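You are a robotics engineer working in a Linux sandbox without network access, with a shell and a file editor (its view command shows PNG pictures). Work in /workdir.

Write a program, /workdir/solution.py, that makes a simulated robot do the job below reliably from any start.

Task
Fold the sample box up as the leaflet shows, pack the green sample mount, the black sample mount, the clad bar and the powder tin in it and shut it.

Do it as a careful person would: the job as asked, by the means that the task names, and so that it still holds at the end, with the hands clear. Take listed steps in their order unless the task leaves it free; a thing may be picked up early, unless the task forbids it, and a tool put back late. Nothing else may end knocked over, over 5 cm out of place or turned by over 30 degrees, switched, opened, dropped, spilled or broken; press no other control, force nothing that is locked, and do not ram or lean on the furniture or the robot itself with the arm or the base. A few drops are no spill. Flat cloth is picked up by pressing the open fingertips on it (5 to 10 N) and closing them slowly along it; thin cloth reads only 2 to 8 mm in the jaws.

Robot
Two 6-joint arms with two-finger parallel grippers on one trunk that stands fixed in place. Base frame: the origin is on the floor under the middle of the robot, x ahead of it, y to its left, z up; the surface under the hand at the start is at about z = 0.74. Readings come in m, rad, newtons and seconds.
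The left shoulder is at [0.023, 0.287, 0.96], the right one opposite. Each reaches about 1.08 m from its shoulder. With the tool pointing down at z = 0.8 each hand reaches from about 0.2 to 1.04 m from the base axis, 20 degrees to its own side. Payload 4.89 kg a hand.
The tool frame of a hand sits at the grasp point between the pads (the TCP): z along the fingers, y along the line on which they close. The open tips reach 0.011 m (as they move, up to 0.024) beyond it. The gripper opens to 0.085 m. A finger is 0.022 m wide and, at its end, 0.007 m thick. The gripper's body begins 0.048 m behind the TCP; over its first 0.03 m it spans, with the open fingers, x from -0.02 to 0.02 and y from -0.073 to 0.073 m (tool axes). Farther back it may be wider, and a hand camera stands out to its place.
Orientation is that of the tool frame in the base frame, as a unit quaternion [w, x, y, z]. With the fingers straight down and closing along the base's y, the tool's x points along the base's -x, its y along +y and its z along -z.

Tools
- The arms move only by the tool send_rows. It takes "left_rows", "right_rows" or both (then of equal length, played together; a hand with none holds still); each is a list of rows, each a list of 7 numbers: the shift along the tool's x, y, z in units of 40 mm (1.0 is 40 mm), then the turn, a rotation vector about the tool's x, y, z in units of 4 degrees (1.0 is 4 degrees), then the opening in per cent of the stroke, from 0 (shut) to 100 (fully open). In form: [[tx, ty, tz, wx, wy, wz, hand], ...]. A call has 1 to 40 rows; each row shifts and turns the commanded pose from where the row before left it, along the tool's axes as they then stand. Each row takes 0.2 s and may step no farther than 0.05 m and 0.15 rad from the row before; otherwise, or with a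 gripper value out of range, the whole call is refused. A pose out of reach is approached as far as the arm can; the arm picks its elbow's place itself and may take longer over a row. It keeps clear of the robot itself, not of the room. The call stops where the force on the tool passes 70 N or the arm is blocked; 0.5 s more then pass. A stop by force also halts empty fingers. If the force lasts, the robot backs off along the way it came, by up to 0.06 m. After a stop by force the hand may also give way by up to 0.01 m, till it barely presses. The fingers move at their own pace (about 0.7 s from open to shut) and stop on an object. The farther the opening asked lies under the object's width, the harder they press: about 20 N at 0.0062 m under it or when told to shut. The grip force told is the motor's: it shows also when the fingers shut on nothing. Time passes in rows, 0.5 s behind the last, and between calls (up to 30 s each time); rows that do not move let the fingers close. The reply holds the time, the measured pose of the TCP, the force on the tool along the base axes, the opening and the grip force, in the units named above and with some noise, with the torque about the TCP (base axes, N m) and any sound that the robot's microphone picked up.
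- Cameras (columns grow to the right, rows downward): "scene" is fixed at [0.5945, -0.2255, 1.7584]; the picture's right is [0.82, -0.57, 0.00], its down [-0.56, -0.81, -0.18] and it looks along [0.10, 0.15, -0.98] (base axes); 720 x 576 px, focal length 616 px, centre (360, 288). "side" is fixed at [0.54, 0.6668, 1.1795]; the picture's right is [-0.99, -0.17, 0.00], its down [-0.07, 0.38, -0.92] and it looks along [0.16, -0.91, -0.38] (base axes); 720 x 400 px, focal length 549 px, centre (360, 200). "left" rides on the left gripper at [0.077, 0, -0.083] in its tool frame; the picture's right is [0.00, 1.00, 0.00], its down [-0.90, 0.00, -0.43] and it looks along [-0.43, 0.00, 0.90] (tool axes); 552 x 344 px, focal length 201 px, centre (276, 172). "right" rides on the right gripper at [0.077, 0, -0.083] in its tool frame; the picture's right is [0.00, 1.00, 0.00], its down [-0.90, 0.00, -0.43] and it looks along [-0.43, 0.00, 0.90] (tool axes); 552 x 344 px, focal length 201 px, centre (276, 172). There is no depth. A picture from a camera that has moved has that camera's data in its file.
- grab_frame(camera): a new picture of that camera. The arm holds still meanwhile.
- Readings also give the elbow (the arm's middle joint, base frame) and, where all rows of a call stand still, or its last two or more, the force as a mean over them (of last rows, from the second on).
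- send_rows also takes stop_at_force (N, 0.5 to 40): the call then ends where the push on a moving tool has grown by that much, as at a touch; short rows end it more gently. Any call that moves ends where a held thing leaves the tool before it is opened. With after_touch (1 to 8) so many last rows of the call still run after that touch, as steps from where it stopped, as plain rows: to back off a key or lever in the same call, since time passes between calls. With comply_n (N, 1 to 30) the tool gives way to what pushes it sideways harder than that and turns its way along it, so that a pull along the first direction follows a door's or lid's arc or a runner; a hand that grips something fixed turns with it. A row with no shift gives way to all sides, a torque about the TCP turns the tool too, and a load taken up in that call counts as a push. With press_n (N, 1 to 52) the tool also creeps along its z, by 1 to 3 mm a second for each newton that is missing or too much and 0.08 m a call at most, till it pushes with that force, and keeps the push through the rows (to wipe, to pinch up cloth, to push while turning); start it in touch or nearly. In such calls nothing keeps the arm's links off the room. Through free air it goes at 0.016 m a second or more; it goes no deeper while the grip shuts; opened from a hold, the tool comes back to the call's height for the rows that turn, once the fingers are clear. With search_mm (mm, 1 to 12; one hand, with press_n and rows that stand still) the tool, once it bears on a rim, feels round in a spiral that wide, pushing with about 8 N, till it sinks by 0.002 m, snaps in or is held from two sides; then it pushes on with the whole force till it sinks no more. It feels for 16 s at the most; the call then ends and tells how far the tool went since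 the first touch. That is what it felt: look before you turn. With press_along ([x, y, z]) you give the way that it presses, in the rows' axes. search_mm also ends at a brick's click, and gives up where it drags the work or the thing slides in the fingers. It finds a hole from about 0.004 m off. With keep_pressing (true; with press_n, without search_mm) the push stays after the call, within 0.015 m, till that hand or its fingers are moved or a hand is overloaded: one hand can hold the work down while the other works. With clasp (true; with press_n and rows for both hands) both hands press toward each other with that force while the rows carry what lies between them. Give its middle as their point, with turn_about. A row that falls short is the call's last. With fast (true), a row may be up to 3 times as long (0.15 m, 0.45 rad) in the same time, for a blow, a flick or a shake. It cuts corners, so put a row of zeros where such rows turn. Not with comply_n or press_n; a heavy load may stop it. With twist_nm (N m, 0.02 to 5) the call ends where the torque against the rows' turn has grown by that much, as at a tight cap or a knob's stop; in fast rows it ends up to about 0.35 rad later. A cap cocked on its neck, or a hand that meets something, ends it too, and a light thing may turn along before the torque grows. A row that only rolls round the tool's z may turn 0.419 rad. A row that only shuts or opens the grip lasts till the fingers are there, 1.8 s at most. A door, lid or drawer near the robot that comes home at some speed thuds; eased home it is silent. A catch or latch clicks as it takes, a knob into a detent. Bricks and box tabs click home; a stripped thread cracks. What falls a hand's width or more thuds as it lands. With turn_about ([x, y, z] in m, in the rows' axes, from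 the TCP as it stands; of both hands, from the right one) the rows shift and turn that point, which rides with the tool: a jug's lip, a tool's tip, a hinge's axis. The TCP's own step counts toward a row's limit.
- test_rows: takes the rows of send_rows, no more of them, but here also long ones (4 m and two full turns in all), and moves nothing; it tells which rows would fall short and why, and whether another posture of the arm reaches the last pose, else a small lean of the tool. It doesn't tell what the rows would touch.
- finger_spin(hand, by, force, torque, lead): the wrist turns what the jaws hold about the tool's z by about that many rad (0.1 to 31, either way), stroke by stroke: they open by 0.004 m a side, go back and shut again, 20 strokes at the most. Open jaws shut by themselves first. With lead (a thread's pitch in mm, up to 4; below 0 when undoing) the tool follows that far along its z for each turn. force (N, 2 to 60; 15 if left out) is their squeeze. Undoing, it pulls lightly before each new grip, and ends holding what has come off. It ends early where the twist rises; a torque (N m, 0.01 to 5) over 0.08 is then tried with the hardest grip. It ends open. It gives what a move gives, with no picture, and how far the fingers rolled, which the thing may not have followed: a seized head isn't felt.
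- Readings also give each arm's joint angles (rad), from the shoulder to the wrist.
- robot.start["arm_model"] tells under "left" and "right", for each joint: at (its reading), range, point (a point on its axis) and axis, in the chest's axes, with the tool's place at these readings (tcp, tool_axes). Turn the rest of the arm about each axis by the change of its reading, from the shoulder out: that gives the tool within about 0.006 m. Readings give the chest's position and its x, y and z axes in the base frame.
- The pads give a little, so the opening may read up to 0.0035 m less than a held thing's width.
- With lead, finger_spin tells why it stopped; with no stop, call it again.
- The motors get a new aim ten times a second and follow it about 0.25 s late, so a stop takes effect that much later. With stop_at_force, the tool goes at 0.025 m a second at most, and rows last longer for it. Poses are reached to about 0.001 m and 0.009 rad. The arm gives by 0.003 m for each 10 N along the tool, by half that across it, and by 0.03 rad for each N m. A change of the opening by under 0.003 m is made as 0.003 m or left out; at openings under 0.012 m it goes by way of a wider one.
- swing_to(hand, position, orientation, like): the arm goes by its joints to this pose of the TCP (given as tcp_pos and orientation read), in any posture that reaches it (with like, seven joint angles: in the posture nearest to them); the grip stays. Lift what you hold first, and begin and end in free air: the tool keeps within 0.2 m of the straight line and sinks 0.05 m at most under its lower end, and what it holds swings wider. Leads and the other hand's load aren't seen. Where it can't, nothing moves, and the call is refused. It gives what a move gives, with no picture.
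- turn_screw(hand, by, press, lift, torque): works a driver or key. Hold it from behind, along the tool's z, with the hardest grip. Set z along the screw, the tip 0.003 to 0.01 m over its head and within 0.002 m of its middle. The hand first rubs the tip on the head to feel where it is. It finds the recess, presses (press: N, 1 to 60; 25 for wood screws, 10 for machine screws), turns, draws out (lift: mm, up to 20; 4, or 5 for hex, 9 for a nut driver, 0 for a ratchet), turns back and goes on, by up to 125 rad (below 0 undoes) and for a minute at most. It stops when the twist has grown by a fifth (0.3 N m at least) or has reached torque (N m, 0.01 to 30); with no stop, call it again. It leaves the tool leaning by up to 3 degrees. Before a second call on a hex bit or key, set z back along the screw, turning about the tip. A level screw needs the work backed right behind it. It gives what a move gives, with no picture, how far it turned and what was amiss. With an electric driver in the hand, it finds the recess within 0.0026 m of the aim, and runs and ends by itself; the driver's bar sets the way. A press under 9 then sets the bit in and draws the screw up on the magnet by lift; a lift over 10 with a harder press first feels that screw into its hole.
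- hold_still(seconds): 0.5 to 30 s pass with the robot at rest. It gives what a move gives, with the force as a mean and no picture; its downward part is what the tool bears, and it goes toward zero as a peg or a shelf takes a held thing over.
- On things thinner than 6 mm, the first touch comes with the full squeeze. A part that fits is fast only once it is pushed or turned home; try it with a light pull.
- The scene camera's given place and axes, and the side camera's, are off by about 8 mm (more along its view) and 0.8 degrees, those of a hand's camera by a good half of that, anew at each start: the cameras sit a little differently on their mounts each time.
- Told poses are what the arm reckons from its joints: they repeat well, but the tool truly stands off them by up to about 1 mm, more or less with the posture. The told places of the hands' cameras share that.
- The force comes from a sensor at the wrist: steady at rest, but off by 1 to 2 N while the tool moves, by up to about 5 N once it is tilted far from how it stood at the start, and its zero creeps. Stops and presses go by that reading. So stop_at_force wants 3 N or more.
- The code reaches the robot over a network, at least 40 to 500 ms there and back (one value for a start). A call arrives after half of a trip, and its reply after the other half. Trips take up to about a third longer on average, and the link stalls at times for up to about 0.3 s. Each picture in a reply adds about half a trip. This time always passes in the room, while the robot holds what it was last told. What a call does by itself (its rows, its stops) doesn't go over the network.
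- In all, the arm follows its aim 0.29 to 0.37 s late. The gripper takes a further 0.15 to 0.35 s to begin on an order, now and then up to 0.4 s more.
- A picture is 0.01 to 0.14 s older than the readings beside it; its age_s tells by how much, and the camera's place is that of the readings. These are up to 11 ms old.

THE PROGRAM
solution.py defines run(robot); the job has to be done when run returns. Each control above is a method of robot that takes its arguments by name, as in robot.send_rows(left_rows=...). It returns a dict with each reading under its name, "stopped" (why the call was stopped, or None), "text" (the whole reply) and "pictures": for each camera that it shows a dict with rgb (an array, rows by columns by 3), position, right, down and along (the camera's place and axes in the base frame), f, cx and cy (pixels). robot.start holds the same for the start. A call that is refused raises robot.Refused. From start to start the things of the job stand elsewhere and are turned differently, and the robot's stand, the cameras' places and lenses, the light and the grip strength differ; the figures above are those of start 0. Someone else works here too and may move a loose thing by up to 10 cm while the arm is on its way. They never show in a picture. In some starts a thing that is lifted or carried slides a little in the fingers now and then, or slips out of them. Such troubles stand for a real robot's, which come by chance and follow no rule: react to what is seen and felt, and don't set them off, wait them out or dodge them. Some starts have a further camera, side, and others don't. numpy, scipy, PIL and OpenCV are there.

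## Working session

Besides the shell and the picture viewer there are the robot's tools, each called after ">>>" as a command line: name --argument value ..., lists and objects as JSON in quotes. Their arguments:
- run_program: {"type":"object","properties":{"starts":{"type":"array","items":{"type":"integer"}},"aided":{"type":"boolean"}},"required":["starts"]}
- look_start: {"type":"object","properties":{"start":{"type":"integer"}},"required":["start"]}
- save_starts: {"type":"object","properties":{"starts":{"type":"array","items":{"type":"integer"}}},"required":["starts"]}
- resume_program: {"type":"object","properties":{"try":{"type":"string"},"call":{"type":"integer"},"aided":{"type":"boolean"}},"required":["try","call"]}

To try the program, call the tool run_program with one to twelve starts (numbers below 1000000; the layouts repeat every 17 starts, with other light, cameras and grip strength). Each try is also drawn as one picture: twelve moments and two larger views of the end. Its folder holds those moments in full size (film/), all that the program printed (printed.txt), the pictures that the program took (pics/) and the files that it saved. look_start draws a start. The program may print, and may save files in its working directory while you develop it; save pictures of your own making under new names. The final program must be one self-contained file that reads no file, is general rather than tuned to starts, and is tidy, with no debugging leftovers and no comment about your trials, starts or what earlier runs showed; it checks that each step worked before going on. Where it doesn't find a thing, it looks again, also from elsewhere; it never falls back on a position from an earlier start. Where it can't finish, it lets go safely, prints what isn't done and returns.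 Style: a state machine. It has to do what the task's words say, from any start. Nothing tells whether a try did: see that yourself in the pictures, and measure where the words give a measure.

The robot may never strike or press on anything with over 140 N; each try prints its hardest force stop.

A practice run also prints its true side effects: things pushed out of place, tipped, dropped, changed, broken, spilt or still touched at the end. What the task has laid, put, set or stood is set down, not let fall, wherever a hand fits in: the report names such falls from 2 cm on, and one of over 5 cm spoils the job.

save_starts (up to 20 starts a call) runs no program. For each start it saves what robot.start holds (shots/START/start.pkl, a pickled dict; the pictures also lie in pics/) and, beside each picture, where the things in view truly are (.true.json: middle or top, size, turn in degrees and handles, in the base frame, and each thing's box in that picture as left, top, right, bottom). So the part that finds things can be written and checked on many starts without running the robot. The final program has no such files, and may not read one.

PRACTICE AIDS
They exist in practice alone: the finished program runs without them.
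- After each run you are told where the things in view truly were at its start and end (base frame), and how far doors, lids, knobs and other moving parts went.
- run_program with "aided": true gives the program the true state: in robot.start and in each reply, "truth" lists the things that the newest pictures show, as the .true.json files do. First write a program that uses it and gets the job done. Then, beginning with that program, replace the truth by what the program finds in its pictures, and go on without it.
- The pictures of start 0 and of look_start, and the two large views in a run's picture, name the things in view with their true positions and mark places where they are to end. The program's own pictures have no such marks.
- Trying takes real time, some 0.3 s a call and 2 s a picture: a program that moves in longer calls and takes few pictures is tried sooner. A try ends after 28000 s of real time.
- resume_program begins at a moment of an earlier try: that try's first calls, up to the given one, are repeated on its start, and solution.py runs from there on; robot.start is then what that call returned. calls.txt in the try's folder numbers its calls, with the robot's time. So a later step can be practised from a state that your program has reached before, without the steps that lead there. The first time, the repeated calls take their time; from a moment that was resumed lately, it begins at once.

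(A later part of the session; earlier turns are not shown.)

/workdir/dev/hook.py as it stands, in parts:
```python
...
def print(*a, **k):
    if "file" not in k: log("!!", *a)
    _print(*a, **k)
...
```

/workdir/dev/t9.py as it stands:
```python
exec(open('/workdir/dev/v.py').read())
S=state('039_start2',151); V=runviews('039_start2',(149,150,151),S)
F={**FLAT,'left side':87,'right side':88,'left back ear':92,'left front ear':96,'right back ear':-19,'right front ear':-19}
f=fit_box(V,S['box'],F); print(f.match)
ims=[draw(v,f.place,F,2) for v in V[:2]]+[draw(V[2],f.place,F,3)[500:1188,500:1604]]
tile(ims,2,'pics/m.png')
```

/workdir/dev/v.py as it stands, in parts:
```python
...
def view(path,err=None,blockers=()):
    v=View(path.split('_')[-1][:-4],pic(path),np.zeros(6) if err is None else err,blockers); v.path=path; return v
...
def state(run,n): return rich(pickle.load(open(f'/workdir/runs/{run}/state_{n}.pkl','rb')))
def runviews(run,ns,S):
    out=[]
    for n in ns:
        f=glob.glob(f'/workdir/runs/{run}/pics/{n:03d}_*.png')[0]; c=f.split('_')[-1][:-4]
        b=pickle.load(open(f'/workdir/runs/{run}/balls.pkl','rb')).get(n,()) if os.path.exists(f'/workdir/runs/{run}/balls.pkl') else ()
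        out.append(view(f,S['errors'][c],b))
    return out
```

```bash
cd /workdir && head -40 runs/039_start2/calls.txt; cat runs/039_start2/log.txt | cut -c1-230 | head -150
```

```text
1 3.4 s send_rows
2 3.5 s grab_frame
3 8.1 s send_rows
4 8.2 s grab_frame
5 12.3 s send_rows
6 12.3 s grab_frame
7 16.4 s send_rows
8 21.4 s send_rows
9 21.5 s grab_frame
10 25.6 s send_rows
11 25.6 s grab_frame
12 30.9 s send_rows
13 32.0 s grab_frame
14 35.1 s send_rows
15 35.2 s grab_frame
16 42.1 s send_rows
17 42.2 s grab_frame
18 43.6 s send_rows
19 45.8 s send_rows
20 48.0 s send_rows
21 50.2 s send_rows
22 52.4 s send_rows
23 54.4 s send_rows
24 56.4 s send_rows
25 57.7 s send_rows
26 57.8 s grab_frame
27 62.0 s send_rows
28 64.2 s send_rows
29 64.3 s grab_frame
30 64.5 s grab_frame
31 64.7 s grab_frame
32 66.3 s send_rows
33 68.0 s send_rows
34 69.6 s send_rows
35 77.1 s send_rows
36 78.5 s send_rows
37 80.7 s send_rows
38 80.8 s grab_frame
39 81.0 s grab_frame
40 81.2 s grab_frame
== after #0 next ('survey',) box None cpu 1 true 
#1 3s  |l [330. 400.4 236.3] e[0. 0.4 0.5] F[0 0 0] o0.0 |r [309.6 -359.8 235.8] e[-0.4 0.2 0. ] F[0 0 0] o0.0 
#3 8s  |r [18.9 -39.7 129.6] e[-1.1 0.3 -0.4] F[0 -1 1] o0.0 
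#5 12s  |r [-50.9 -0.1 139.5] e[-0.9 -0.1 -0.5] F[0 0 0] o0.0 
#7 16s  |r [-367.4 -306.9 236.1] e[-0.5 0.6 0.3] F[0 0 0] o0.0 
#8 21s  |l [-10.2 59.4 139. ] e[-0.2 -0.7 -1. ] F[-1 0 -1] o0.0 
#10 26s  |l [-70.  10.3 139.2] e[0.  0.3 -0.8] F[0 0 -1] o0.0 
#12 31s  |l [-636.3 403.4 236.4] e[0.7 0.2 0.6] F[0 -1 0] o0.0 
   items#13 scene green [767. 149.   0.] miss 2.0 powde [ 852.5 -467.5    0. ] miss 0.7 clad  [ 674. -388.  158.] miss 1.0 black [692.  -12.5   0. ] miss 2.5
   table [ 547. -639.   36.] miss [-1.3  0.8] -0.4 {'left': [1.8, 0.9, -0.6, -0.1, 0.7, 0.1], 'right': [1.7, 2.1, -5.1, 0.4, 0.2, 0.2], 'scene': [2.5, -1.1, -11.5, -0.5, -0.4, 0.3]}
== after #13 next ('park', 'black sample mount') box [ 756.7 -213.2  -22.4] cpu 4 true 
#14 35s  |l [-627.8 404.2 236.5] e[0.7 0.3 0.7] F[0 -1 0] o0.0 |r [-357.6 -305.9 236. ] e[-0.9 0.3 0.2] F[0 0 0] o0.0 
   look#15 match 1.00 doubt 0.13 moved [ 0. -0.] 0.0 miss [-1.3  0.8] -0.4
   items#15 scene green [767. 149.   0.] miss 2.0 powde [ 852.5 -467.5    0. ] miss 0.7 clad  [ 674.  -388.5  157. ] miss 1.5 black [692.  -12.5   0. ] miss 2.5
   carry black sample mount ('left', 40, 180, 0) [680.  58.   0.]
#16 42s  |l [-135.4 160.6  80.1] e[1. -0.3 -1.4] F[-1 0 0] o57.6 
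   items#17 left green [767. 149.   0.] miss 2.0 powde [ 852.5 -467.5    0. ] miss 0.7 clad  [ 674.  -388.5  157. ] miss 1.5 black [691.  -14.5   0. ] miss 1.1
#18 44s  |l [-136.4 158.9  41.9] e[0.2 0.3 0.4] F[0 0 0] o57.6 
#19 46s s |l [-137.2 158.7  6.5] e[-0.6 0.1 0. ] F[0 0 0] o57.6 
#20 48s  |l [-137.3 158.7  3.6] e[-0.7 0.  0.2] F[0 0 0] o39.0 
#21 50s  |l [-174.6 221.2  51.3] e[-0.2 -0.2 -0.1] F[-1 0 -1] o39.0 
#22 52s s |l [-174.2 221.1  17. ] e[0.2 -0.3 -0.4] F[-1 0 -1] o39.0 
#23 54s s |l [-174.  221.6  3.8] e[0.4 0.2 4.4] F[0 -1 0] o39.0 stopped in row 6 (left hand): the force on the tool changed by as much 
#24 56s  |l [-174.  221.6  5.3] e[-0.1 -0.1 0.1] F[-1 0 0] o49.3 
#25 58s  |l [-174.5 221.3  64.7] e[-0.5 -0.4 -0.5] F[0 0 0] o49.3 
   items#26 left green [767. 149.   0.] miss 2.0 powde [ 852.5 -467.5    0. ] miss 0.7 clad  [ 674.  -388.5  157. ] miss 1.5 black [681.   58.5   0. ] miss 1.1
== after #26 next ('place', 'crease', 'right side') box [ 756.7 -213.2  -22.4] cpu 7 true 
#27 62s  |l [-144.  145.2  90.9] e[-1.1 0.1 0.9] F[-1 0 0] o0.0 |r [ 8.7 -223.9  90.7] e[-1.1 0.8 0.7] F[0 0 0] o0.0 
#28 64s  |l [13.4 103.4 61.1] e[-0.8 -0.4 1.1] F[0 0 0] o0.0 |r [45.1 -103.1  61. ] e[-0.8 0.7 1. ] F[0 -1 0] o0.0 
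   look#31 match 0.98 doubt 0.06 moved [-0.1 -0.1] 0.0 miss [-1.4  0.7] -0.4
#32 66s  |l [13.5 103.7 11.7] e[-0.7 -0.1 0.7] F[0 -1 0] o0.0 |r [44.7 -103.4  11.6] e[-1.3 0.5 0.6] F[0 -1 0] o0.0 
#33 68s s |l [13.4 103.7  4.6] e[-0.8 -0.1 5.6] F[0 0 1] o0.0 stopped in row 4 (left hand): the force on the tool changed by as much 
#34 70s s |r [44.5 -103.7  5.6] e[-1.5 0.2 6.6] F[0 0 2] o0.0 stopped in row 4 (right hand): the force on the tool changed by as muc 
#35 77s  |l [-160.6 115.6  4.2] e[0.4 0.4 1.4] F[1 0 4] o0.0 |r [-38.2 -55.5  5.2] e[-0. -0.6 1.7] F[2 -2 4] o0.0 
#36 78s  |l [13.4 104.4 10.6] e[-0.2 0.6 -0.1] F[-1 0 -1] o0.0 |r [44.6 -103.7  11.5] e[0.1 -0.1 -0. ] F[0 -1 0] o0.0 
#37 81s  |l [47.1 199.9 90.2] e[-0.3 0.6 0.2] F[0 0 -1] o0.0 |r [13. -198.9  90.3] e[0.3 0.4 0.3] F[0 0 0] o0.0 
   look#40 match 0.08 doubt 0.51 moved [-2.8  2.9] -2.1 miss [-32.8   5.9] 7.9
!! place crease right side: the box is not as expected
#41 82s  |l [47.1 199.9 90.1] e[-0.1 -0.1 -0.3] F[0 0 -1] o0.0 
#42 83s  |r [13.1 -198.9  90.2] e[-0.  0.  0.2] F[0 1 1] o0.0 
#43 88s  |l [-268.4 574.3 236. ] e[-0.5 -1.4 0.2] F[0 0 0] o0.0 |r [-353.5 -179.5 237.4] e[0.7 0.3 1.6] F[0 0 0] o0.0 
#45 92s  |l [-12.6 196.7 90.2] e[-0.4 -0.5 0.2] F[-1 0 -1] o0.0 |r [20.3 -201.9  90.1] e[0. -0.4 0.1] F[0 0 1] o0.0 
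   look#48 match 0.99 doubt 0.10 moved [-0.1  0. ] 0.0 miss [-1.   0.6] 0.3 ls -0/0 rs -0/0 fw -1/0 wt 1/0 iw 2/0
   items#48 scene green [767. 149.   0.] miss 2.0 powde [ 852.5 -467.5    0. ] miss 0.7 clad  [ 674. -388.  158.] miss 1.0 black [681.5  60.5   0. ] miss 2.5
== after #48 next ('place', 'crease', 'right side') box [ 676.  -152.4   -4.7] cpu 14 true 
#49 100s  |l [-12.6 196.7 90.5] e[-0.5 -0.6 0.5] F[-1 0 -1] o0.0 |r [20.4 -201.8  90.2] e[0. -0.3 0.2] F[0 0 0] o0.0 
#50 102s  |l [30.5 104.7 60.2] e[0.1 -0.4 0.2] F[0 0 0] o0.0 |r [29.3 -105.6  60.3] e[-0.3 -0.6 0.3] F[0 0 0] o0.0 
   look#53 match 0.98 doubt 0.06 moved [ 0.2 -0.3] 0.0 miss [-0.7  0.3] 0.4
#54 104s  |l [30.6 104.  11. ] e[0.2 -1.1 0. ] F[0 -1 0] o0.0 |r [29.5 -105.9  11.5] e[-0.1 -0.9 0.5] F[0 0 0] o0.0 
#55 106s s |l [30.8 103.9  4.5] e[0.4 -1.2 5.5] F[0 0 1] o0.0 stopped in row 4 (left hand): the force on the tool changed by as much 
#56 108s s |r [29.5 -105.9  5.3] e[-0.1 -0.9 6.3] F[0 -1 1] o0.0 stopped in row 4 (right hand): the force on the tool changed by as muc 
#57 112s  |l [-16.4 107.7  4.2] e[-0.1 -0.2 1.6] F[1 0 3] o0.0 |r [16.8 -99.1  5.1] e[-0.8 -0.  1.9] F[1 -2 4] o0.0 
#58 113s  |l [30.5 103.9 11.3] e[-0.4 0.  0.7] F[0 0 -1] o0.0 |r [29. -105.5  12.2] e[-0.6 0.3 1. ] F[0 0 0] o0.0 
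#59 115s  |l [47.5 198.9 91. ] e[-0. -0.2 1. ] F[-1 0 -1] o0.0 |r [11.7 -199.  91.2] e[-0.9 0.2 1.2] F[1 0 0] o0.0 
   look#62 match 0.99 doubt 0.09 moved [9.7 1.7] -4.8 miss [-1.3  0.7] 0.2
== after #62 next ('crease', 'right side') box [ 656.7 -148.3    0.2] cpu 15 true 
#63 118s  |l [24.4 200.3 91. ] e[0.2 0.4 1. ] F[-1 0 -1] o0.0 |r [22. -199.5  91.2] e[-0.5 0.5 1.2] F[0 0 0] o0.0 
#64 120s  |l [34.9 44.9 60.8] e[-0.2 -0.2 0.8] F[0 0 0] o0.0 
   look#67 match 0.99 doubt 0.07 moved [0.2 0. ] -0.0 miss [-1.2  0.8] 0.2
#68 122s  |l [35. 44.8 10. ] e[-0.1 -0.2 1. ] F[-1 0 -1] o0.0 
#69 124s pkp |l [35.1 44.7 3.6] e[-0.1 -0.4 -5.4] F[-14  6 47] o0.0 
#70 126s pkp |l [35.1 44.8 3.8] e[2.4 1.1 18.8] F[0 -1 48] o0.0 
#71 129s  |l F[ 0 -1 48] |r [-0.1 -148.3  61. ] e[-0.2 -0.4 1. ] F[0 0 1] o0.0 
   look#74 match 0.91 doubt 0.08 moved [ 0.4 -0.2] 0.0 miss [-0.8  0.6] 0.2
#75 131s  |l F[ 0 -1 48] |r [ 0. -148.   6.1] e[0.2 0. 0.1] F[0 0 0] o0.0 
#76 132s s |l F[ 0 -1 48] |r [ 0.4 -147.4  0.4] e[0.6 0.6 4.4] F[-1 -1 2] o0.0 stopped in row 4 (right hand): the force on the tool changed by as muc 
#77 133s  |l F[ 0 -1 48] |r [-0.8 -148.4  4.9] e[-0.8 -0.3 0.5] F[0 0 0] o0.0 
#78 134s  |l F[ 0 -1 48] |r [-0.5 -148.5  0.7] e[-0.5 -0.6 0.1] F[-1 0 0] o0.0 
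#79 136s s |l F[ 0 -1 48] |r [ 0.7 -141.5  0.2] e[0.7 -5.6 -0.4] F[-1 -2 1] o0.0 stopped in row 4 (right hand): the force on the tool changed by as muc 
#80 141s  |l F[-1  0 48] |r [-0.3 -144.4  2. ] e[-0.2 0.1 1.3] F[0 0 0] o0.0 rs:11
#81 146s  |l F[-1  1 48] |r [-0.8 -105.  34.6] e[-0.7 -1.6 0.2] F[1 -4 0] o0.0 rs:88
#82 149s  |l F[ 0  1 48] |r [-0. -62.7 25.7] e[0. -1.1 5.9] F[1 -4 11] o0.0 rfe:-18 rs:143 rbe:-18
#83 153s wait |l [34.6 45.7 3.8] e[-0.3 2.4 18.8] F[0 1 48] o0.0 |r [-0.1 -61.8 25.1] e[-0.1 -0.3 5.3] F[1 -2 9] o0.0 rfe:-24 rbe:-24
#84 154s  |l F[ 0  0 47] |r [-0.1 -60.9 23.5] e[-0.1 0.6 8.1] F[0 1 15] o0.0 rfe:-29 rs:147 rbe:-29
#85 159s wait |l [34.6 45.6 3.9] e[-0.3 2.4 18.8] F[0 1 48] o0.0 |r [0.1 -60.  22.2] e[0.1 1.4 6.8] F[0 2 12] o0.0 rfe:-42 rs:150 rbe:-42
#86 161s  |l F[-1  1 48] |r [-0.2 -68.5 67.5] e[-0.2 0.  2.1] F[0 0 0] o0.0 rfe:-19 rs:88 rbe:-19
#87 162s  |l F[ 0  0 48] |r [-0.6 -132.4  72. ] e[-0.6 -0.9 1.6] F[0 0 0] o0.0 
   look#90 match 0.77 doubt 0.08 moved [-0.4  0.7] -0.3 miss [-1.1  0.3] -0.1 rs 117/88
== after #90 next ('crease', 'left side') box [ 656.9 -147.7   -0.1] cpu 17 true rfe:-19 rs:88 rbe:-19 lbe:1
#91 168s  |l [18.6 203.3 83.3] e[-3.5 3.1 -6.7] F[0 0 -1] o0.0 |r [23.3 -198.9  90.3] e[-0.2 1.1 0.3] F[0 0 0] o0.0 
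#92 170s  |r [34.4 -43.9 60. ] e[-0.6 1.1 0. ] F[0 0 0] o0.0 
   look#95 match 0.83 doubt 0.08 moved [-2.9  1.1] 0.1 miss [-1.   0.4] -0.0
#96 172s  |r [34.2 -44.3  8.9] e[-0.7 0.7 -0.1] F[0 0 0] o0.0 
#97 174s pkp |r [34.5 -44.  4.6] e[-0.6 1.2 -4.4] F[-13 -1 48] o0.0 
#98 176s pkp |r [34.5 -44.1  4.6] e[2.3 -1.9 18.9] F[1 0 47] o0.0 
#99 179s  |l [-4.7 152.  53.8] e[-4.3 3.8 -6.2] F[0 0 0] o0.0 |r F[ 1  0 47] 
   look#102 match 0.86 doubt 0.08 moved [ 0.3 -0. ] 0.0 miss [-0.7  0.4] 0.0
#103 181s  |l [0.1 147.8  5.6] e[0.2 -0.2 -0.4] F[-1 0 0] o0.0 |r F[ 0  0 47] 
#104 182s s |l [0.6 147.6 -0.6] e[0.7 -0.4 3.4] F[-1 -1 1] o0.0 |r F[ 1  0 47] stopped in row 4 (left hand): the force on the tool changed by as much 
#105 183s  |l [-0.6 148.4  4.1] e[-0.7 0.3 0.7] F[-1 0 -1] o0.0 |r F[ 0  0 47] 
#106 185s  |l [-0.2 147.5 -0.7] e[-0.3 -0.6 -0.3] F[-1 0 0] o0.0 |r F[ 0  0 47] 
#107 186s s |l [-0.1 141.2 -0.4] e[-0.1 5.1 -0. ] F[-1 1 1] o0.0 |r F[ 1  0 47] stopped in row 4 (left hand): the force on the tool changed by as much 
#108 191s  |l [-0. 143.7 -0.3] e[-0.1 -0.4 -0. ] F[0 0 0] o0.0 |r F[ 0 -2 47] ls:11
#109 196s  |l [-0.3 104.5 32.9] e[-0.4 1.4 -0.5] F[1 3 -2] o0.0 |r F[ 0 -2 47] ls:87
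#110 200s  |l [0.9 61.6 24.9] e[0.7 0.4 6.1] F[-2 5 9] o0.0 |r F[ 1 -3 47] ls:143 lbe:-19 lfe:-19
#111 203s wait |l [1. 61.3 24.2] e[0.8 0.1 5.4] F[-1 3 8] o0.0 |r [34.3 -45.3  4.6] e[0. -3.1 18.4] F[1 -2 47] o0.0 ls:145 lbe:-24 lfe:-24
#112 204s  |l [0.8 60. 22.6] e[0.6 -1.1 8.3] F[-2 1 13] o0.0 |r F[ 1 -2 46] ls:147 lbe:-29 lfe:-29
#113 209s wait |l [0.7 59.3 21.8] e[0.5 -1.7 7.5] F[-1 -1 10] o0.0 |r [34.3 -45.3  4.6] e[0. -3.1 18.4] F[1 -2 47] o0.0 ls:149 lbe:-39 lfe:-39
#114 211s  |l [0.1 67.9 65.5] e[0. -0.3 1.1] F[-1 0 0] o0.0 |r F[ 0 -2 47] ls:88 lbe:-18 lfe:-18
#115 212s  |l [-0.2 131.2 70.5] e[-0.3 0.1 1.1] F[0 -1 0] o0.0 |r F[ 0 -1 47] 
   look#118 match 0.75 doubt 0.09 moved [ 0.1 -1.2] 0.2 miss [-0.6  0.1] 0.2 ls 60/88
== after #118 next ('crease', 'left side') box [ 654.4 -147.9    0.2] cpu 18 true rfe:-19 rs:88 rbe:-19 ls:88 lbe:-18 lfe:-18
#119 215s  |l [-0.4 147.4 59.9] e[-0.4 -0.7 -0.1] F[-1 0 -1] o0.0 |r F[ 0 -1 47] 
   look#122 match 0.63 doubt 0.09 moved [-0.1 -0. ] 0.0 miss [-0.7  0.1] 0.2
#123 217s  |l [0.2 147.8  5.5] e[0.2 -0.1 -0.5] F[0 0 -1] o0.0 |r F[ 0  0 47] 
#124 219s s |l [0.4 148.4 -0.6] e[0.4 0.5 3.4] F[-1 -1 1] o0.0 |r F[ 0  0 48] stopped in row 4 (left hand): the force on the tool changed by as much 
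#125 220s  |l [-0.4 147.8  4.3] e[-0.4 -0.3 0.9] F[-1 0 -1] o0.0 |r F[ 0  0 48] 
#126 221s  |l [0.3 148.1 -0.6] e[0.3 -0. -0.2] F[-1 -1 2] o0.0 |r F[ 0 -1 47] 
#127 226s  |l [-0.3 103.5 33. ] e[-0.2 -0.2 -0.4] F[-1 1 0] o0.0 |r F[ 0  0 47] ls:91
#128 230s  |l [0.4 61.5 19. ] e[0.3 -0.5 5.2] F[-2 4 10] o0.0 |r F[ 1 -1 47] ls:154 lbe:-53 lfe:-54
#129 234s wait |l [0.5 60.7 16.8] e[0.4 -1.2 3. ] F[0 1 6] o0.0 |r [34.2 -44.2  4.6] e[0. -3.2 18.4] F[1 -1 47] o0.0 ls:157 lbe:-68 lfe:-68
#130 234s  |l [0.4 60.6 16.7] e[0.3 -1.2 4.2] F[1 -1 7] o0.0 |r F[ 1 -1 47] 
#131 239s wait |l [0.4 60.6 16.7] e[0.3 -1.2 4.2] F[1 0 7] o0.0 |r [34.2 -44.1  4.6] e[0. -3.1 18.4] F[0 -1 47] o0.0 
#132 241s  |l [-0.2 68.6 64. ] e[-0.3 -0.3 -0.4] F[0 0 -1] o0.0 |r F[ 0 -1 47] ls:94 lbe:-38 lfe:-38
#133 243s  |l [-0.5 131.3 69.6] e[-0.5 -0.6 0.2] F[0 0 0] o0.0 |r F[ 0  0 47] 
   look#136 match 0.71 doubt 0.09 moved [-0.2  0.2] -0.0 miss [-0.8  0.3] 0.2 ls 122/94
== after #136 next ('turn_ears', 'left') box [ 654.2 -147.7    0.2] cpu 19 true rfe:-19 rs:88 rbe:-19 ls:94 lbe:-38 lfe:-38
#137 246s  |l [-0.5 120.1 69.1] e[-0.5 -0. -0.9] F[0 0 -1] o0.0 |r F[ 0 -1 47] 
   look#140 match 0.66 doubt 0.09 moved [-0.1 -0. ] 0.0 miss [-0.9  0.3] 0.2
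#141 252s  |l [48.9 65.3 20.2] e[0.6 -0.  0.2] F[0 -1 -1] o0.0 |r F[ -7 -13  49] ls:87 lbe:159
#142 258s wait |l [48.9 65.4 20.3] e[0.6 0.1 0.3] F[0 0 -1] o0.0 |r [32.2 -48.1  4.4] e[-2. -6.6 18.3] F[-6 -11 48] o0.0 
#143 260s  |l [96.7 65. 65.3] e[1.2 0.6 0.3] F[-1 0 -1] o0.0 |r F[ -5 -10  48] lbe:92
#144 266s  |l [-47.4 65.9 20. ] e[0.8 0.6 -0. ] F[-1 0 0] o0.0 |r F[-4 -9 48] lfe:165
#145 272s wait |l [-47.4 65.9 20.1] e[0.8 0.6 0.1] F[-1 0 0] o0.0 |r [32.7 -47.  4.5] e[-1.6 -5.6 18.4] F[-4 -9 48] o0.0 
#146 274s  |l [-94.3 64.9 65.5] e[1. 0.4 0.5] F[-1 0 -1] o0.0 |r F[-3 -8 48] lfe:96
#147 278s  |l [0.9 118.9 65.1] e[0.8 0.5 0.1] F[-1 0 -2] o0.0 |r F[-3 -8 48] 
#148 279s  |l [0.6 110.3 80.2] e[0.5 0.4 0.2] F[-1 0 -1] o0.0 |r F[-3 -7 48] 
   look#151 match 0.75 doubt 0.08 moved [-2.5 -3.3] 1.0 miss [-1.4  0. ] 0.2 ls 64/87 lbe 103/92 lfe 100/96
== after #151 next ('crease', 'left side') box [ 651.6 -151.     1.2] cpu 21 true rfe:-19 rs:88 rbe:-19 ls:87 lbe:92 lfe:96
#152 283s  |l [0.4 148.9 60.1] e[0.5 0.8 0.1] F[-1 0 -1] o0.0 |r F[-3 -7 48] 
   look#155 match 0.73 doubt 0.09 moved [-0.   0.2] -0.0 miss [-1.4  0.2] 0.2
#156 285s  |l [-0.1 147.2  6. ] e[-0. -0.8 -0. ] F[0 0 -1] o0.0 |r F[-2 -7 48] 
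#157 287s s |l [-0.3 147.5 -0.4] e[-0.2 -0.5 3.6] F[-1 -1 1] o0.0 |r F[-2 -7 48] stopped in row 4 (left hand): the force on the tool changed by as much 
#158 288s  |l [0.4 147.9  3.4] e[0.2 0. -0.2] F[-1 0 -1] o0.0 |r F[-3 -6 47] 
#159 289s  |l [-0.4 147.4  0.6] e[-0.3 -0.7 0.8] F[0 0 0] o0.0 |r F[-2 -7 48] 
#160 295s  |l [-0.5 103.4 33.9] e[-0.4 -0.5 0.3] F[0 0 -1] o0.0 |r F[-2 -6 48] ls:91
#161 298s  |l [3.2 80.4 23.5] e[3.2 17.5 14.7] F[-7 55 33] o0.0 |r F[  5 -24  46] 
#162 302s wait |l [3.2 78.2 21.9] e[3.1 15.4 13.1] F[-6 49 30] o0.0 |r [37.4 -50.4  4.3] e[1. -11.  18.2] F[5 -25 46] o0.0 
#163 303s  |l [3.5 78.1 17. ] e[3.3 15.3 13.2] F[-5 49 30] o0.0 |r F[  4 -25  46] 
#164 308s wait |l [3.3 77.1 16.5] e[3.2 14.3 12.7] F[-5 47 28] o0.0 |r [37.3 -50.5  4.3] e[0.9 -11.1 18.2] F[4 -25 46] o0.0 
#165 310s  |l [0.3 68.5 64.8] e[0.4 -0.6 0.2] F[-1 0 -1] o0.0 |r F[ -2 -20  49] 
#166 312s  |l [-0.2 131.4 70.3] e[-0.2 -0.7 0.7] F[-1 -1 -1] o0.0 |r F[  1 -17  48] 
   look#169 match 0.20 doubt 0.23 moved [ 0.6 -4.4] -1.1 miss [-3.8 20.8] -4.9 ls 60/92
!! crease left side: the box is not as expected
#170 314s  |l [-0.1 131.5 70.1] e[-0. -0. -0.5] F[-1 0 -1] o0.0 |r F[  1 -16  49] 
#171 316s  |r [31.3 -42.4 36.9] e[-4.5 -0.1 -3.5] F[1 -1 0] o0.0 
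#172 322s  |l [-309.9 557.  236.7] e[0.4 -0.3 0.9] F[-1 0 0] o0.0 |r [-345.1 -208.  237.3] e[1.3 -6.5 1.5] F[1 0 0] o0.0 
#174 327s  |l [47.1 199.4 89.6] e[-0.1 0.2 -0.4] F[-1 0 0] o0.0 |r [ 8.4 -199.4  82.7] e[-2.5 -0.9 -7.3] F[0 0 0] o0.0 
   look#177 match 0.80 doubt 0.11 moved [-0.2  0.9] -0.2 miss [-1.5 -0.1] -0.1 ls 125/92 rs 122/88 fw -1/0 wt 2/0 iw 1/0
   items#177 scene green [767. 149.   0.] miss 2.0 powde [ 852.5 -467.5    0. ] miss 0.7 clad  [ 674. -388.  158.] miss 1.0 black [681.5  60.5   0. ] miss 2.5
```

```bash
cd /workdir && python3 - <<'E'
import re
s=open('dev/v.py').read()
s=s[:s.index('def runviews')]+'''def picfiles(run):
    calls=[l.split() for l in open(f'/workdir/runs/{run}/calls.txt')]
    ns=[int(c[0]) for c in calls if 'grab_frame' in c]
    fs=[f for f in sorted(glob.glob(f'/workdir/runs/{run}/pics/*.png'),key=lambda f:int(os.path.basename(f).split('_')[0])) if not os.path.basename(f).startswith('000')]
    return dict(zip(ns[len(ns)-len(fs):],fs))
def shots(run):
    out={}
    p=f'/workdir/runs/{run}/shots.pkl'
    if os.path.exists(p):
        f=open(p,'rb')
        while True:
            try: d=pickle.load(f); out[d['n']]=d
            except EOFError: break
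    return out
def runviews(run,ns,S):
    out=[]; P=picfiles(run); B=shots(run)
    for n in ns:
        f=P[n]; c=f.split('_')[-1][:-4]
        out.append(view(f,S['errors'][c],B[n]['balls'] if n in B else ()))
    return out
'''
open('dev/v.py','w').write(s)
E
python3 dev/t9.py
```

```text
0.5484496124031008
```

View /workdir/pics/m.png

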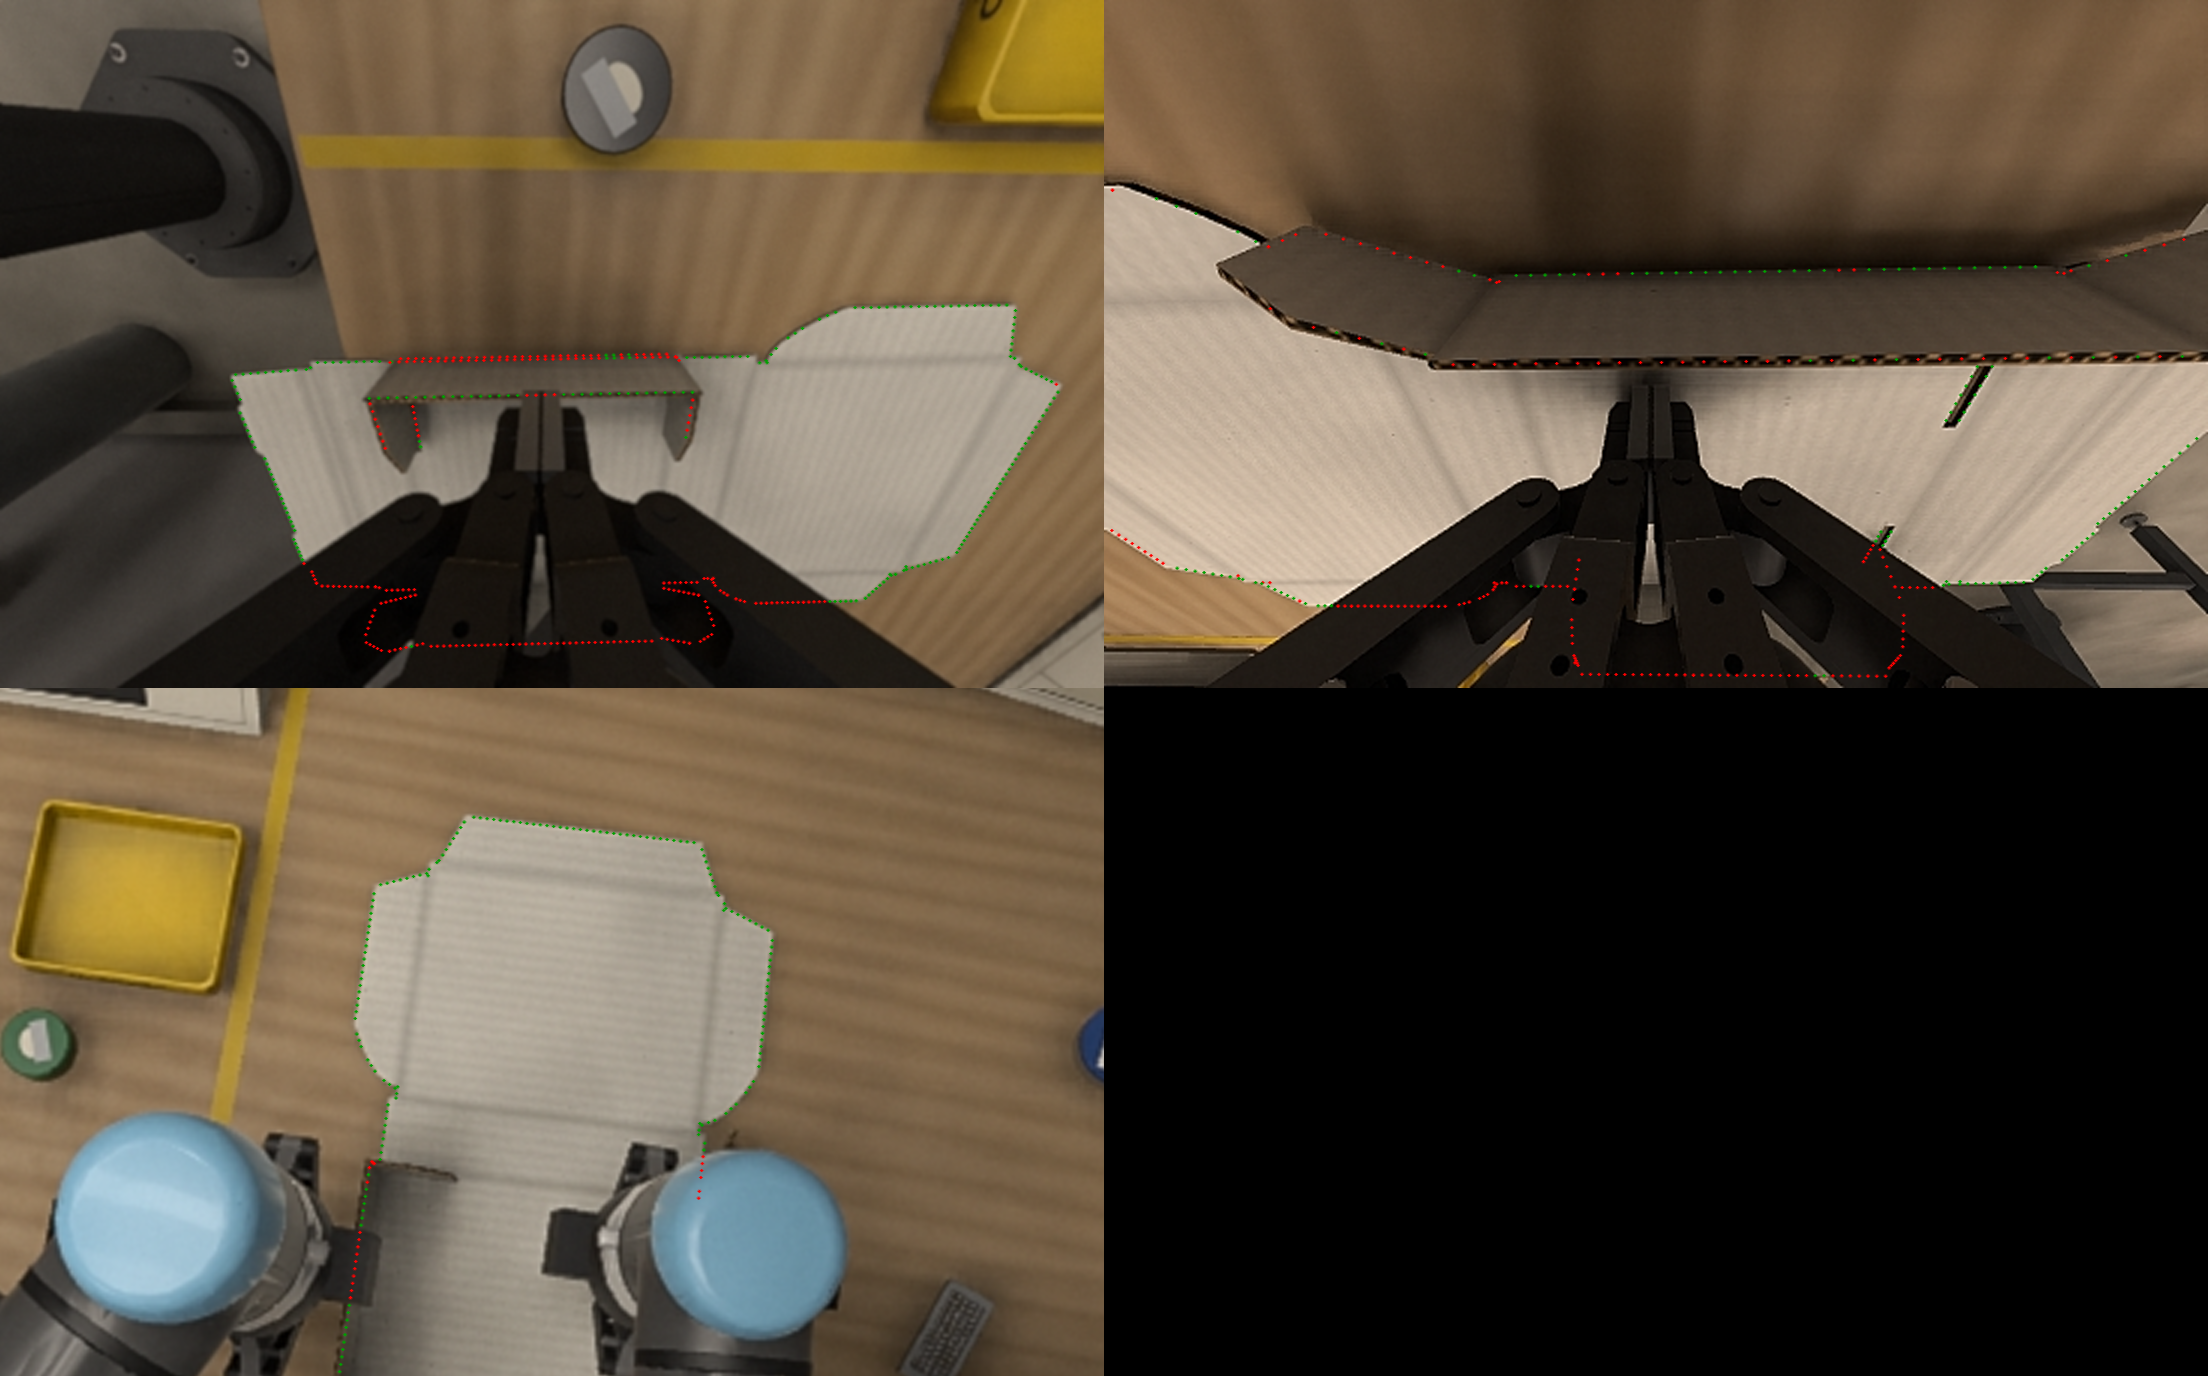

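```bash
cd /workdir && python3 - <<'E'
import json,glob
T={}
for f in glob.glob('shots/2/pics/*.true.json'):
    for t in json.load(open(f))['things']: T[t['name']]=t
for n,t in T.items():
    if n.startswith('sample box'): print(n,{k:v for k,v in t.items() if k not in('name','box')} if n in('sample box','sample box lid') else t.get('now'))
E
cat dev/sub.py; grep -v '^#' runs/039_start4/log.txt | cut -c1-200 | head -60
```

```text
sample box {'centre': [0.758, -0.214, 0.741], 'size': [0.183, 0.153, 0.003], 'yaw': -112.0, 'tilt': 0, 'foot_top_z': [0.74, 0.743]}
sample box inside None
sample box left front ear 0.0
sample box right front ear 0.0
sample box inner wall 0.0
sample box wall top 0.0
sample box front wall -0.0
sample box left side 0.0
sample box right side 0.0
def sub(f,*pairs):
    f='/workdir/'+f; s=open(f).read()
    for a,b in zip(pairs[::2],pairs[1::2]):
        assert s.count(a)==1,(a,s.count(a)); s=s.replace(a,b)
    open(f,'w').write(s)
== after #0 next ('survey',) box None cpu 1 true 
   items#13 scene green [587.5 112.    0. ] miss 2.1 powde [ 740.5 -423.5    0. ] miss 0.7 clad  [ 613. -419.  111.] miss 1.4 black [633.5 -17.    0. ] miss 0.5
   table [ 397. -636.   36.] miss [-0. -0.] 0.4 {'left': [-0.4, 5.9, -6.6, -0.1, 0.1, 0.3], 'right': [-4.3, -3.4, 2.2, 0.4, -0.2, 0.0], 'scene': [-2.2, 3.5, 5.3, -0.0, 0.4, 0.3]}
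== after #13 next ('park', 'clad bar') box [ 664.  -212.   178.4] cpu 4 true 
   look#15 match 1.00 doubt 0.10 moved [0. 0.] 0.0 miss [-0. -0.] 0.5
   items#15 scene green [587.5 112.    0. ] miss 2.1 powde [ 740.5 -423.5    0. ] miss 0.7 clad  [ 613. -419.  111.] miss 1.4 black [633.5 -17.    0. ] miss 0.5
   carry clad bar ('right', 60, 90, 0) [ 674. -451.  111.]
   items#17 right green [587.5 112.    0. ] miss 2.1 powde [ 740.5 -423.5    0. ] miss 0.7 black [633.5 -17.    0. ] miss 0.5 clad  [ 613. -418.  111.] miss 1.0
   items#26 right green [587.5 112.    0. ] miss 2.1 powde [ 740.5 -423.5    0. ] miss 0.7 black [633.5 -17.    0. ] miss 0.5 clad  [ 672.  -453.5  111. ] miss 1.8
== after #26 next ('park', 'black sample mount') box [ 664.  -212.   178.5] cpu 6 true 
   look#28 match 1.00 doubt 0.10 moved [ 0. -0.] 0.0 miss [-0. -0.] 0.5
   items#28 scene green [587.5 112.    0. ] miss 2.1 powde [ 740.5 -423.5    0. ] miss 0.7 clad  [ 674. -453.  111.] miss 1.4 black [633.5 -16.5   0. ] miss 0.7
   carry black sample mount ('left', 40, 180, 0) [514.  69.   0.]
   items#30 left green [587.5 112.    0. ] miss 2.1 powde [ 740.5 -423.5    0. ] miss 0.7 clad  [ 674. -453.  111.] miss 1.4 black [633.5 -18.    0. ] miss 1.1
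   items#39 left green [587.5 112.    0. ] miss 2.1 powde [ 740.5 -423.5    0. ] miss 0.7 clad  [ 674. -453.  111.] miss 1.4 black [515.   68.5   0. ] miss 0.5
== after #39 next ('place', 'crease', 'right side') box [ 664.  -212.   178.5] cpu 9 true 
   look#44 match 0.95 doubt 0.07 moved [-0.   0.2] -0.0 miss [-0.1  0.1] 0.4
   look#53 match 0.94 doubt 0.08 moved [21.  -8.7] -1.0 miss [-0.1  0.1] 0.5
== after #53 next ('place', 'crease', 'right side') box [ 602.9 -181.9  177.5] cpu 10 true 
   look#58 match 0.97 doubt 0.07 moved [0.2 0.2] -0.0 miss [0.1 0.3] 0.4
   look#67 match 0.96 doubt 0.08 moved [ 3.4 -1.3] -0.1 miss [-0.8  0. ] 0.4
== after #67 next ('place', 'crease', 'right side') box [ 585.2 -175.   177.4] cpu 11 true 
   look#72 match 0.95 doubt 0.07 moved [0.4 0.3] -0.0 miss [-0.4  0.3] 0.4
   look#81 match 0.06 doubt 0.35 moved [-0.6 -0.9] -1.5 miss [-16.3   5.7] 16.8
!! place crease right side: the box is not as expected
   look#89 match 0.97 doubt 0.08 moved [-0.2 -0. ] -0.0 miss [-0.8 -0.5] 0.0 ls 1/0 rs 0/0 fw -0/0 wt 1/0 iw 1/0
   items#89 scene green [587.5 112.    0. ] miss 2.1 powde [ 740.5 -423.5    0. ] miss 0.7 black [514.5  70.    0. ] miss 1.1 clad  [ 674. -453.  111.] miss 1.4
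== after #89 next ('place', 'crease', 'right side') box [ 588.2 -158.5 -154. ] cpu 18 true lbe:1
   look#94 match 0.95 doubt 0.07 moved [0.5 0.7] 0.1 miss [-0.3  0.1] 0.1
   look#103 match 0.06 doubt 0.49 moved [2.5 3.6] -0.4 miss [-29.9   1.7] 20.6
!! place crease right side: the box is not as expected
   look#111 match 0.99 doubt 0.08 moved [-0.1  0.2] -0.1 miss [-0.7  0.4] -0.5 ls 2/0 rs 3/0 fw 1/0 wt 0/0 iw -1/0
   items#111 scene green [587.5 112.    0. ] miss 2.1 powde [ 740.5 -423.5    0. ] miss 0.7 black [514.5  70.    0. ] miss 1.1 clad  [ 674. -453.  111.] miss 1.4
== after #111 next ('place', 'crease', 'right side') box [ 589.3 -140.6 -122.5] cpu 26 true lbe:1 rbe:1
   look#116 match 0.92 doubt 0.07 moved [0.2 0.6] 0.0 miss [-0.5  1. ] -0.4
   look#125 match 0.99 doubt 0.07 moved [7.  0.6] -0.4 miss [-1.   0.6] 0.2
== after #125 next ('place', 'crease', 'right side') box [ 575.  -146.4 -122.8] cpu 26 true lbe:1 rbe:1
   look#130 match 0.83 doubt 0.07 moved [0.7 1. ] 0.1 miss [-0.3  1.5] 0.3
   look#139 match 0.07 doubt 0.35 moved [1.9 3.2] 1.2 miss [-29.3   1.3] 25.0
!! place crease right side: the box is not as expected
   look#147 match 0.98 doubt 0.08 moved [0.2 0.2] -0.2 miss [-0.9  0.2] 0.3 ls 0/0 rs -0/0 fw 0/0 wt -0/0 iw -1/0
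   items#147 scene green [587.5 112.    0. ] miss 2.1 powde [ 740.5 -423.5    0. ] miss 0.7 black [514.5  70.    0. ] miss 1.1 clad  [ 674.5 -453.   111. ] miss 1.8
== after #147 next ('park', 'clad bar') box [ 577.1 -140.8 -103.7] cpu 31 true lbe:1 rbe:1
   look#149 match 1.00 doubt 0.10 moved [ 0.  -0.1] 0.2 miss [-0.9  0.1] 0.5
   items#149 scene green [587.5 112.    0. ] miss 2.1 powde [ 740.5 -423.5    0. ] miss 0.7 black [514.5  70.    0. ] miss 1.1 clad  [ 674.5 -453.   111. ] miss 1.8
   carry clad bar ('right', 60, 90, 0) [ 674. -451.  111.]
   items#151 right green [587.5 112.    0. ] miss 2.1 powde [ 736.5 -424.5    0. ] miss 4.7 black [514.5  70.    0. ] miss 1.1 clad  [ 674. -452.  112.] miss 1.0
   items#160 right green [587.5 112.    0. ] miss 2.1 powde [ 736.5 -424.5    0. ] miss 4.7 black [514.5  70.    0. ] miss 1.1 clad  [ 674.  -452.5  111. ] miss 0.5
== after #160 next ('park', 'clad bar') box [ 577.1 -140.9 -103.5] cpu 33 true lbe:1 rbe:1
   look#162 match 1.00 doubt 0.10 moved [-0. -0.] 0.0 miss [-0.9  0.1] 0.5
   items#162 scene green [587.5 112.    0. ] miss 2.1 powde [ 740.5 -423.5    0. ] miss 0.7 black [514.5  70.    0. ] miss 1.1 clad  [ 675.  -452.5  111. ] miss 1.1
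   carry clad bar ('right', 60, 90, 0) [ 674. -451.  111.]
   items#164 right green [587.5 112.    0. ] miss 2.1 powde [ 737.  -422.5    0. ] miss 4.0 black [514.5  70.    0. ] miss 1.1 clad  [ 674.5 -452.   111. ] miss 0.5
   items#173 right green [587.5 112.    0. ] miss 2.1 powde [ 737.  -422.5    0. ] miss 4.0 black [514.5  70.    0. ] miss 1.1 clad  [ 674. -452.  111.] miss 1.0
== after #173 next ('park', 'clad bar') box [ 577.1 -140.9 -103.5] cpu 34 true lbe:1 rbe:1
   look#175 match 1.00 doubt 0.10 moved [0. 0.] -0.0 miss [-0.9  0.1] 0.5
   items#175 scene green [587.5 112.    0. ] miss 2.1 powde [ 740.5 -423.5    0. ] miss 0.7 black [514.5  70.    0. ] miss 1.1 clad  [ 675. -452.  110.] miss 1.4
   carry clad bar ('right', 60, 90, 0) [ 674. -451.  110.]
   items#177 right green [587.5 112.    0. ] miss 2.1 powde [ 737.  -422.5    0. ] miss 4.0 black [514.5  70.    0. ] miss 1.1 clad  [ 675.  -451.5  112. ] miss 1.1
   items#186 right green [587.5 112.    0. ] miss 2.1 powde [ 737.  -422.5    0. ] miss 4.0 black [514.5  70.    0. ] miss 1.1 clad  [ 673.5 -452.   110. ] miss 1.1
```

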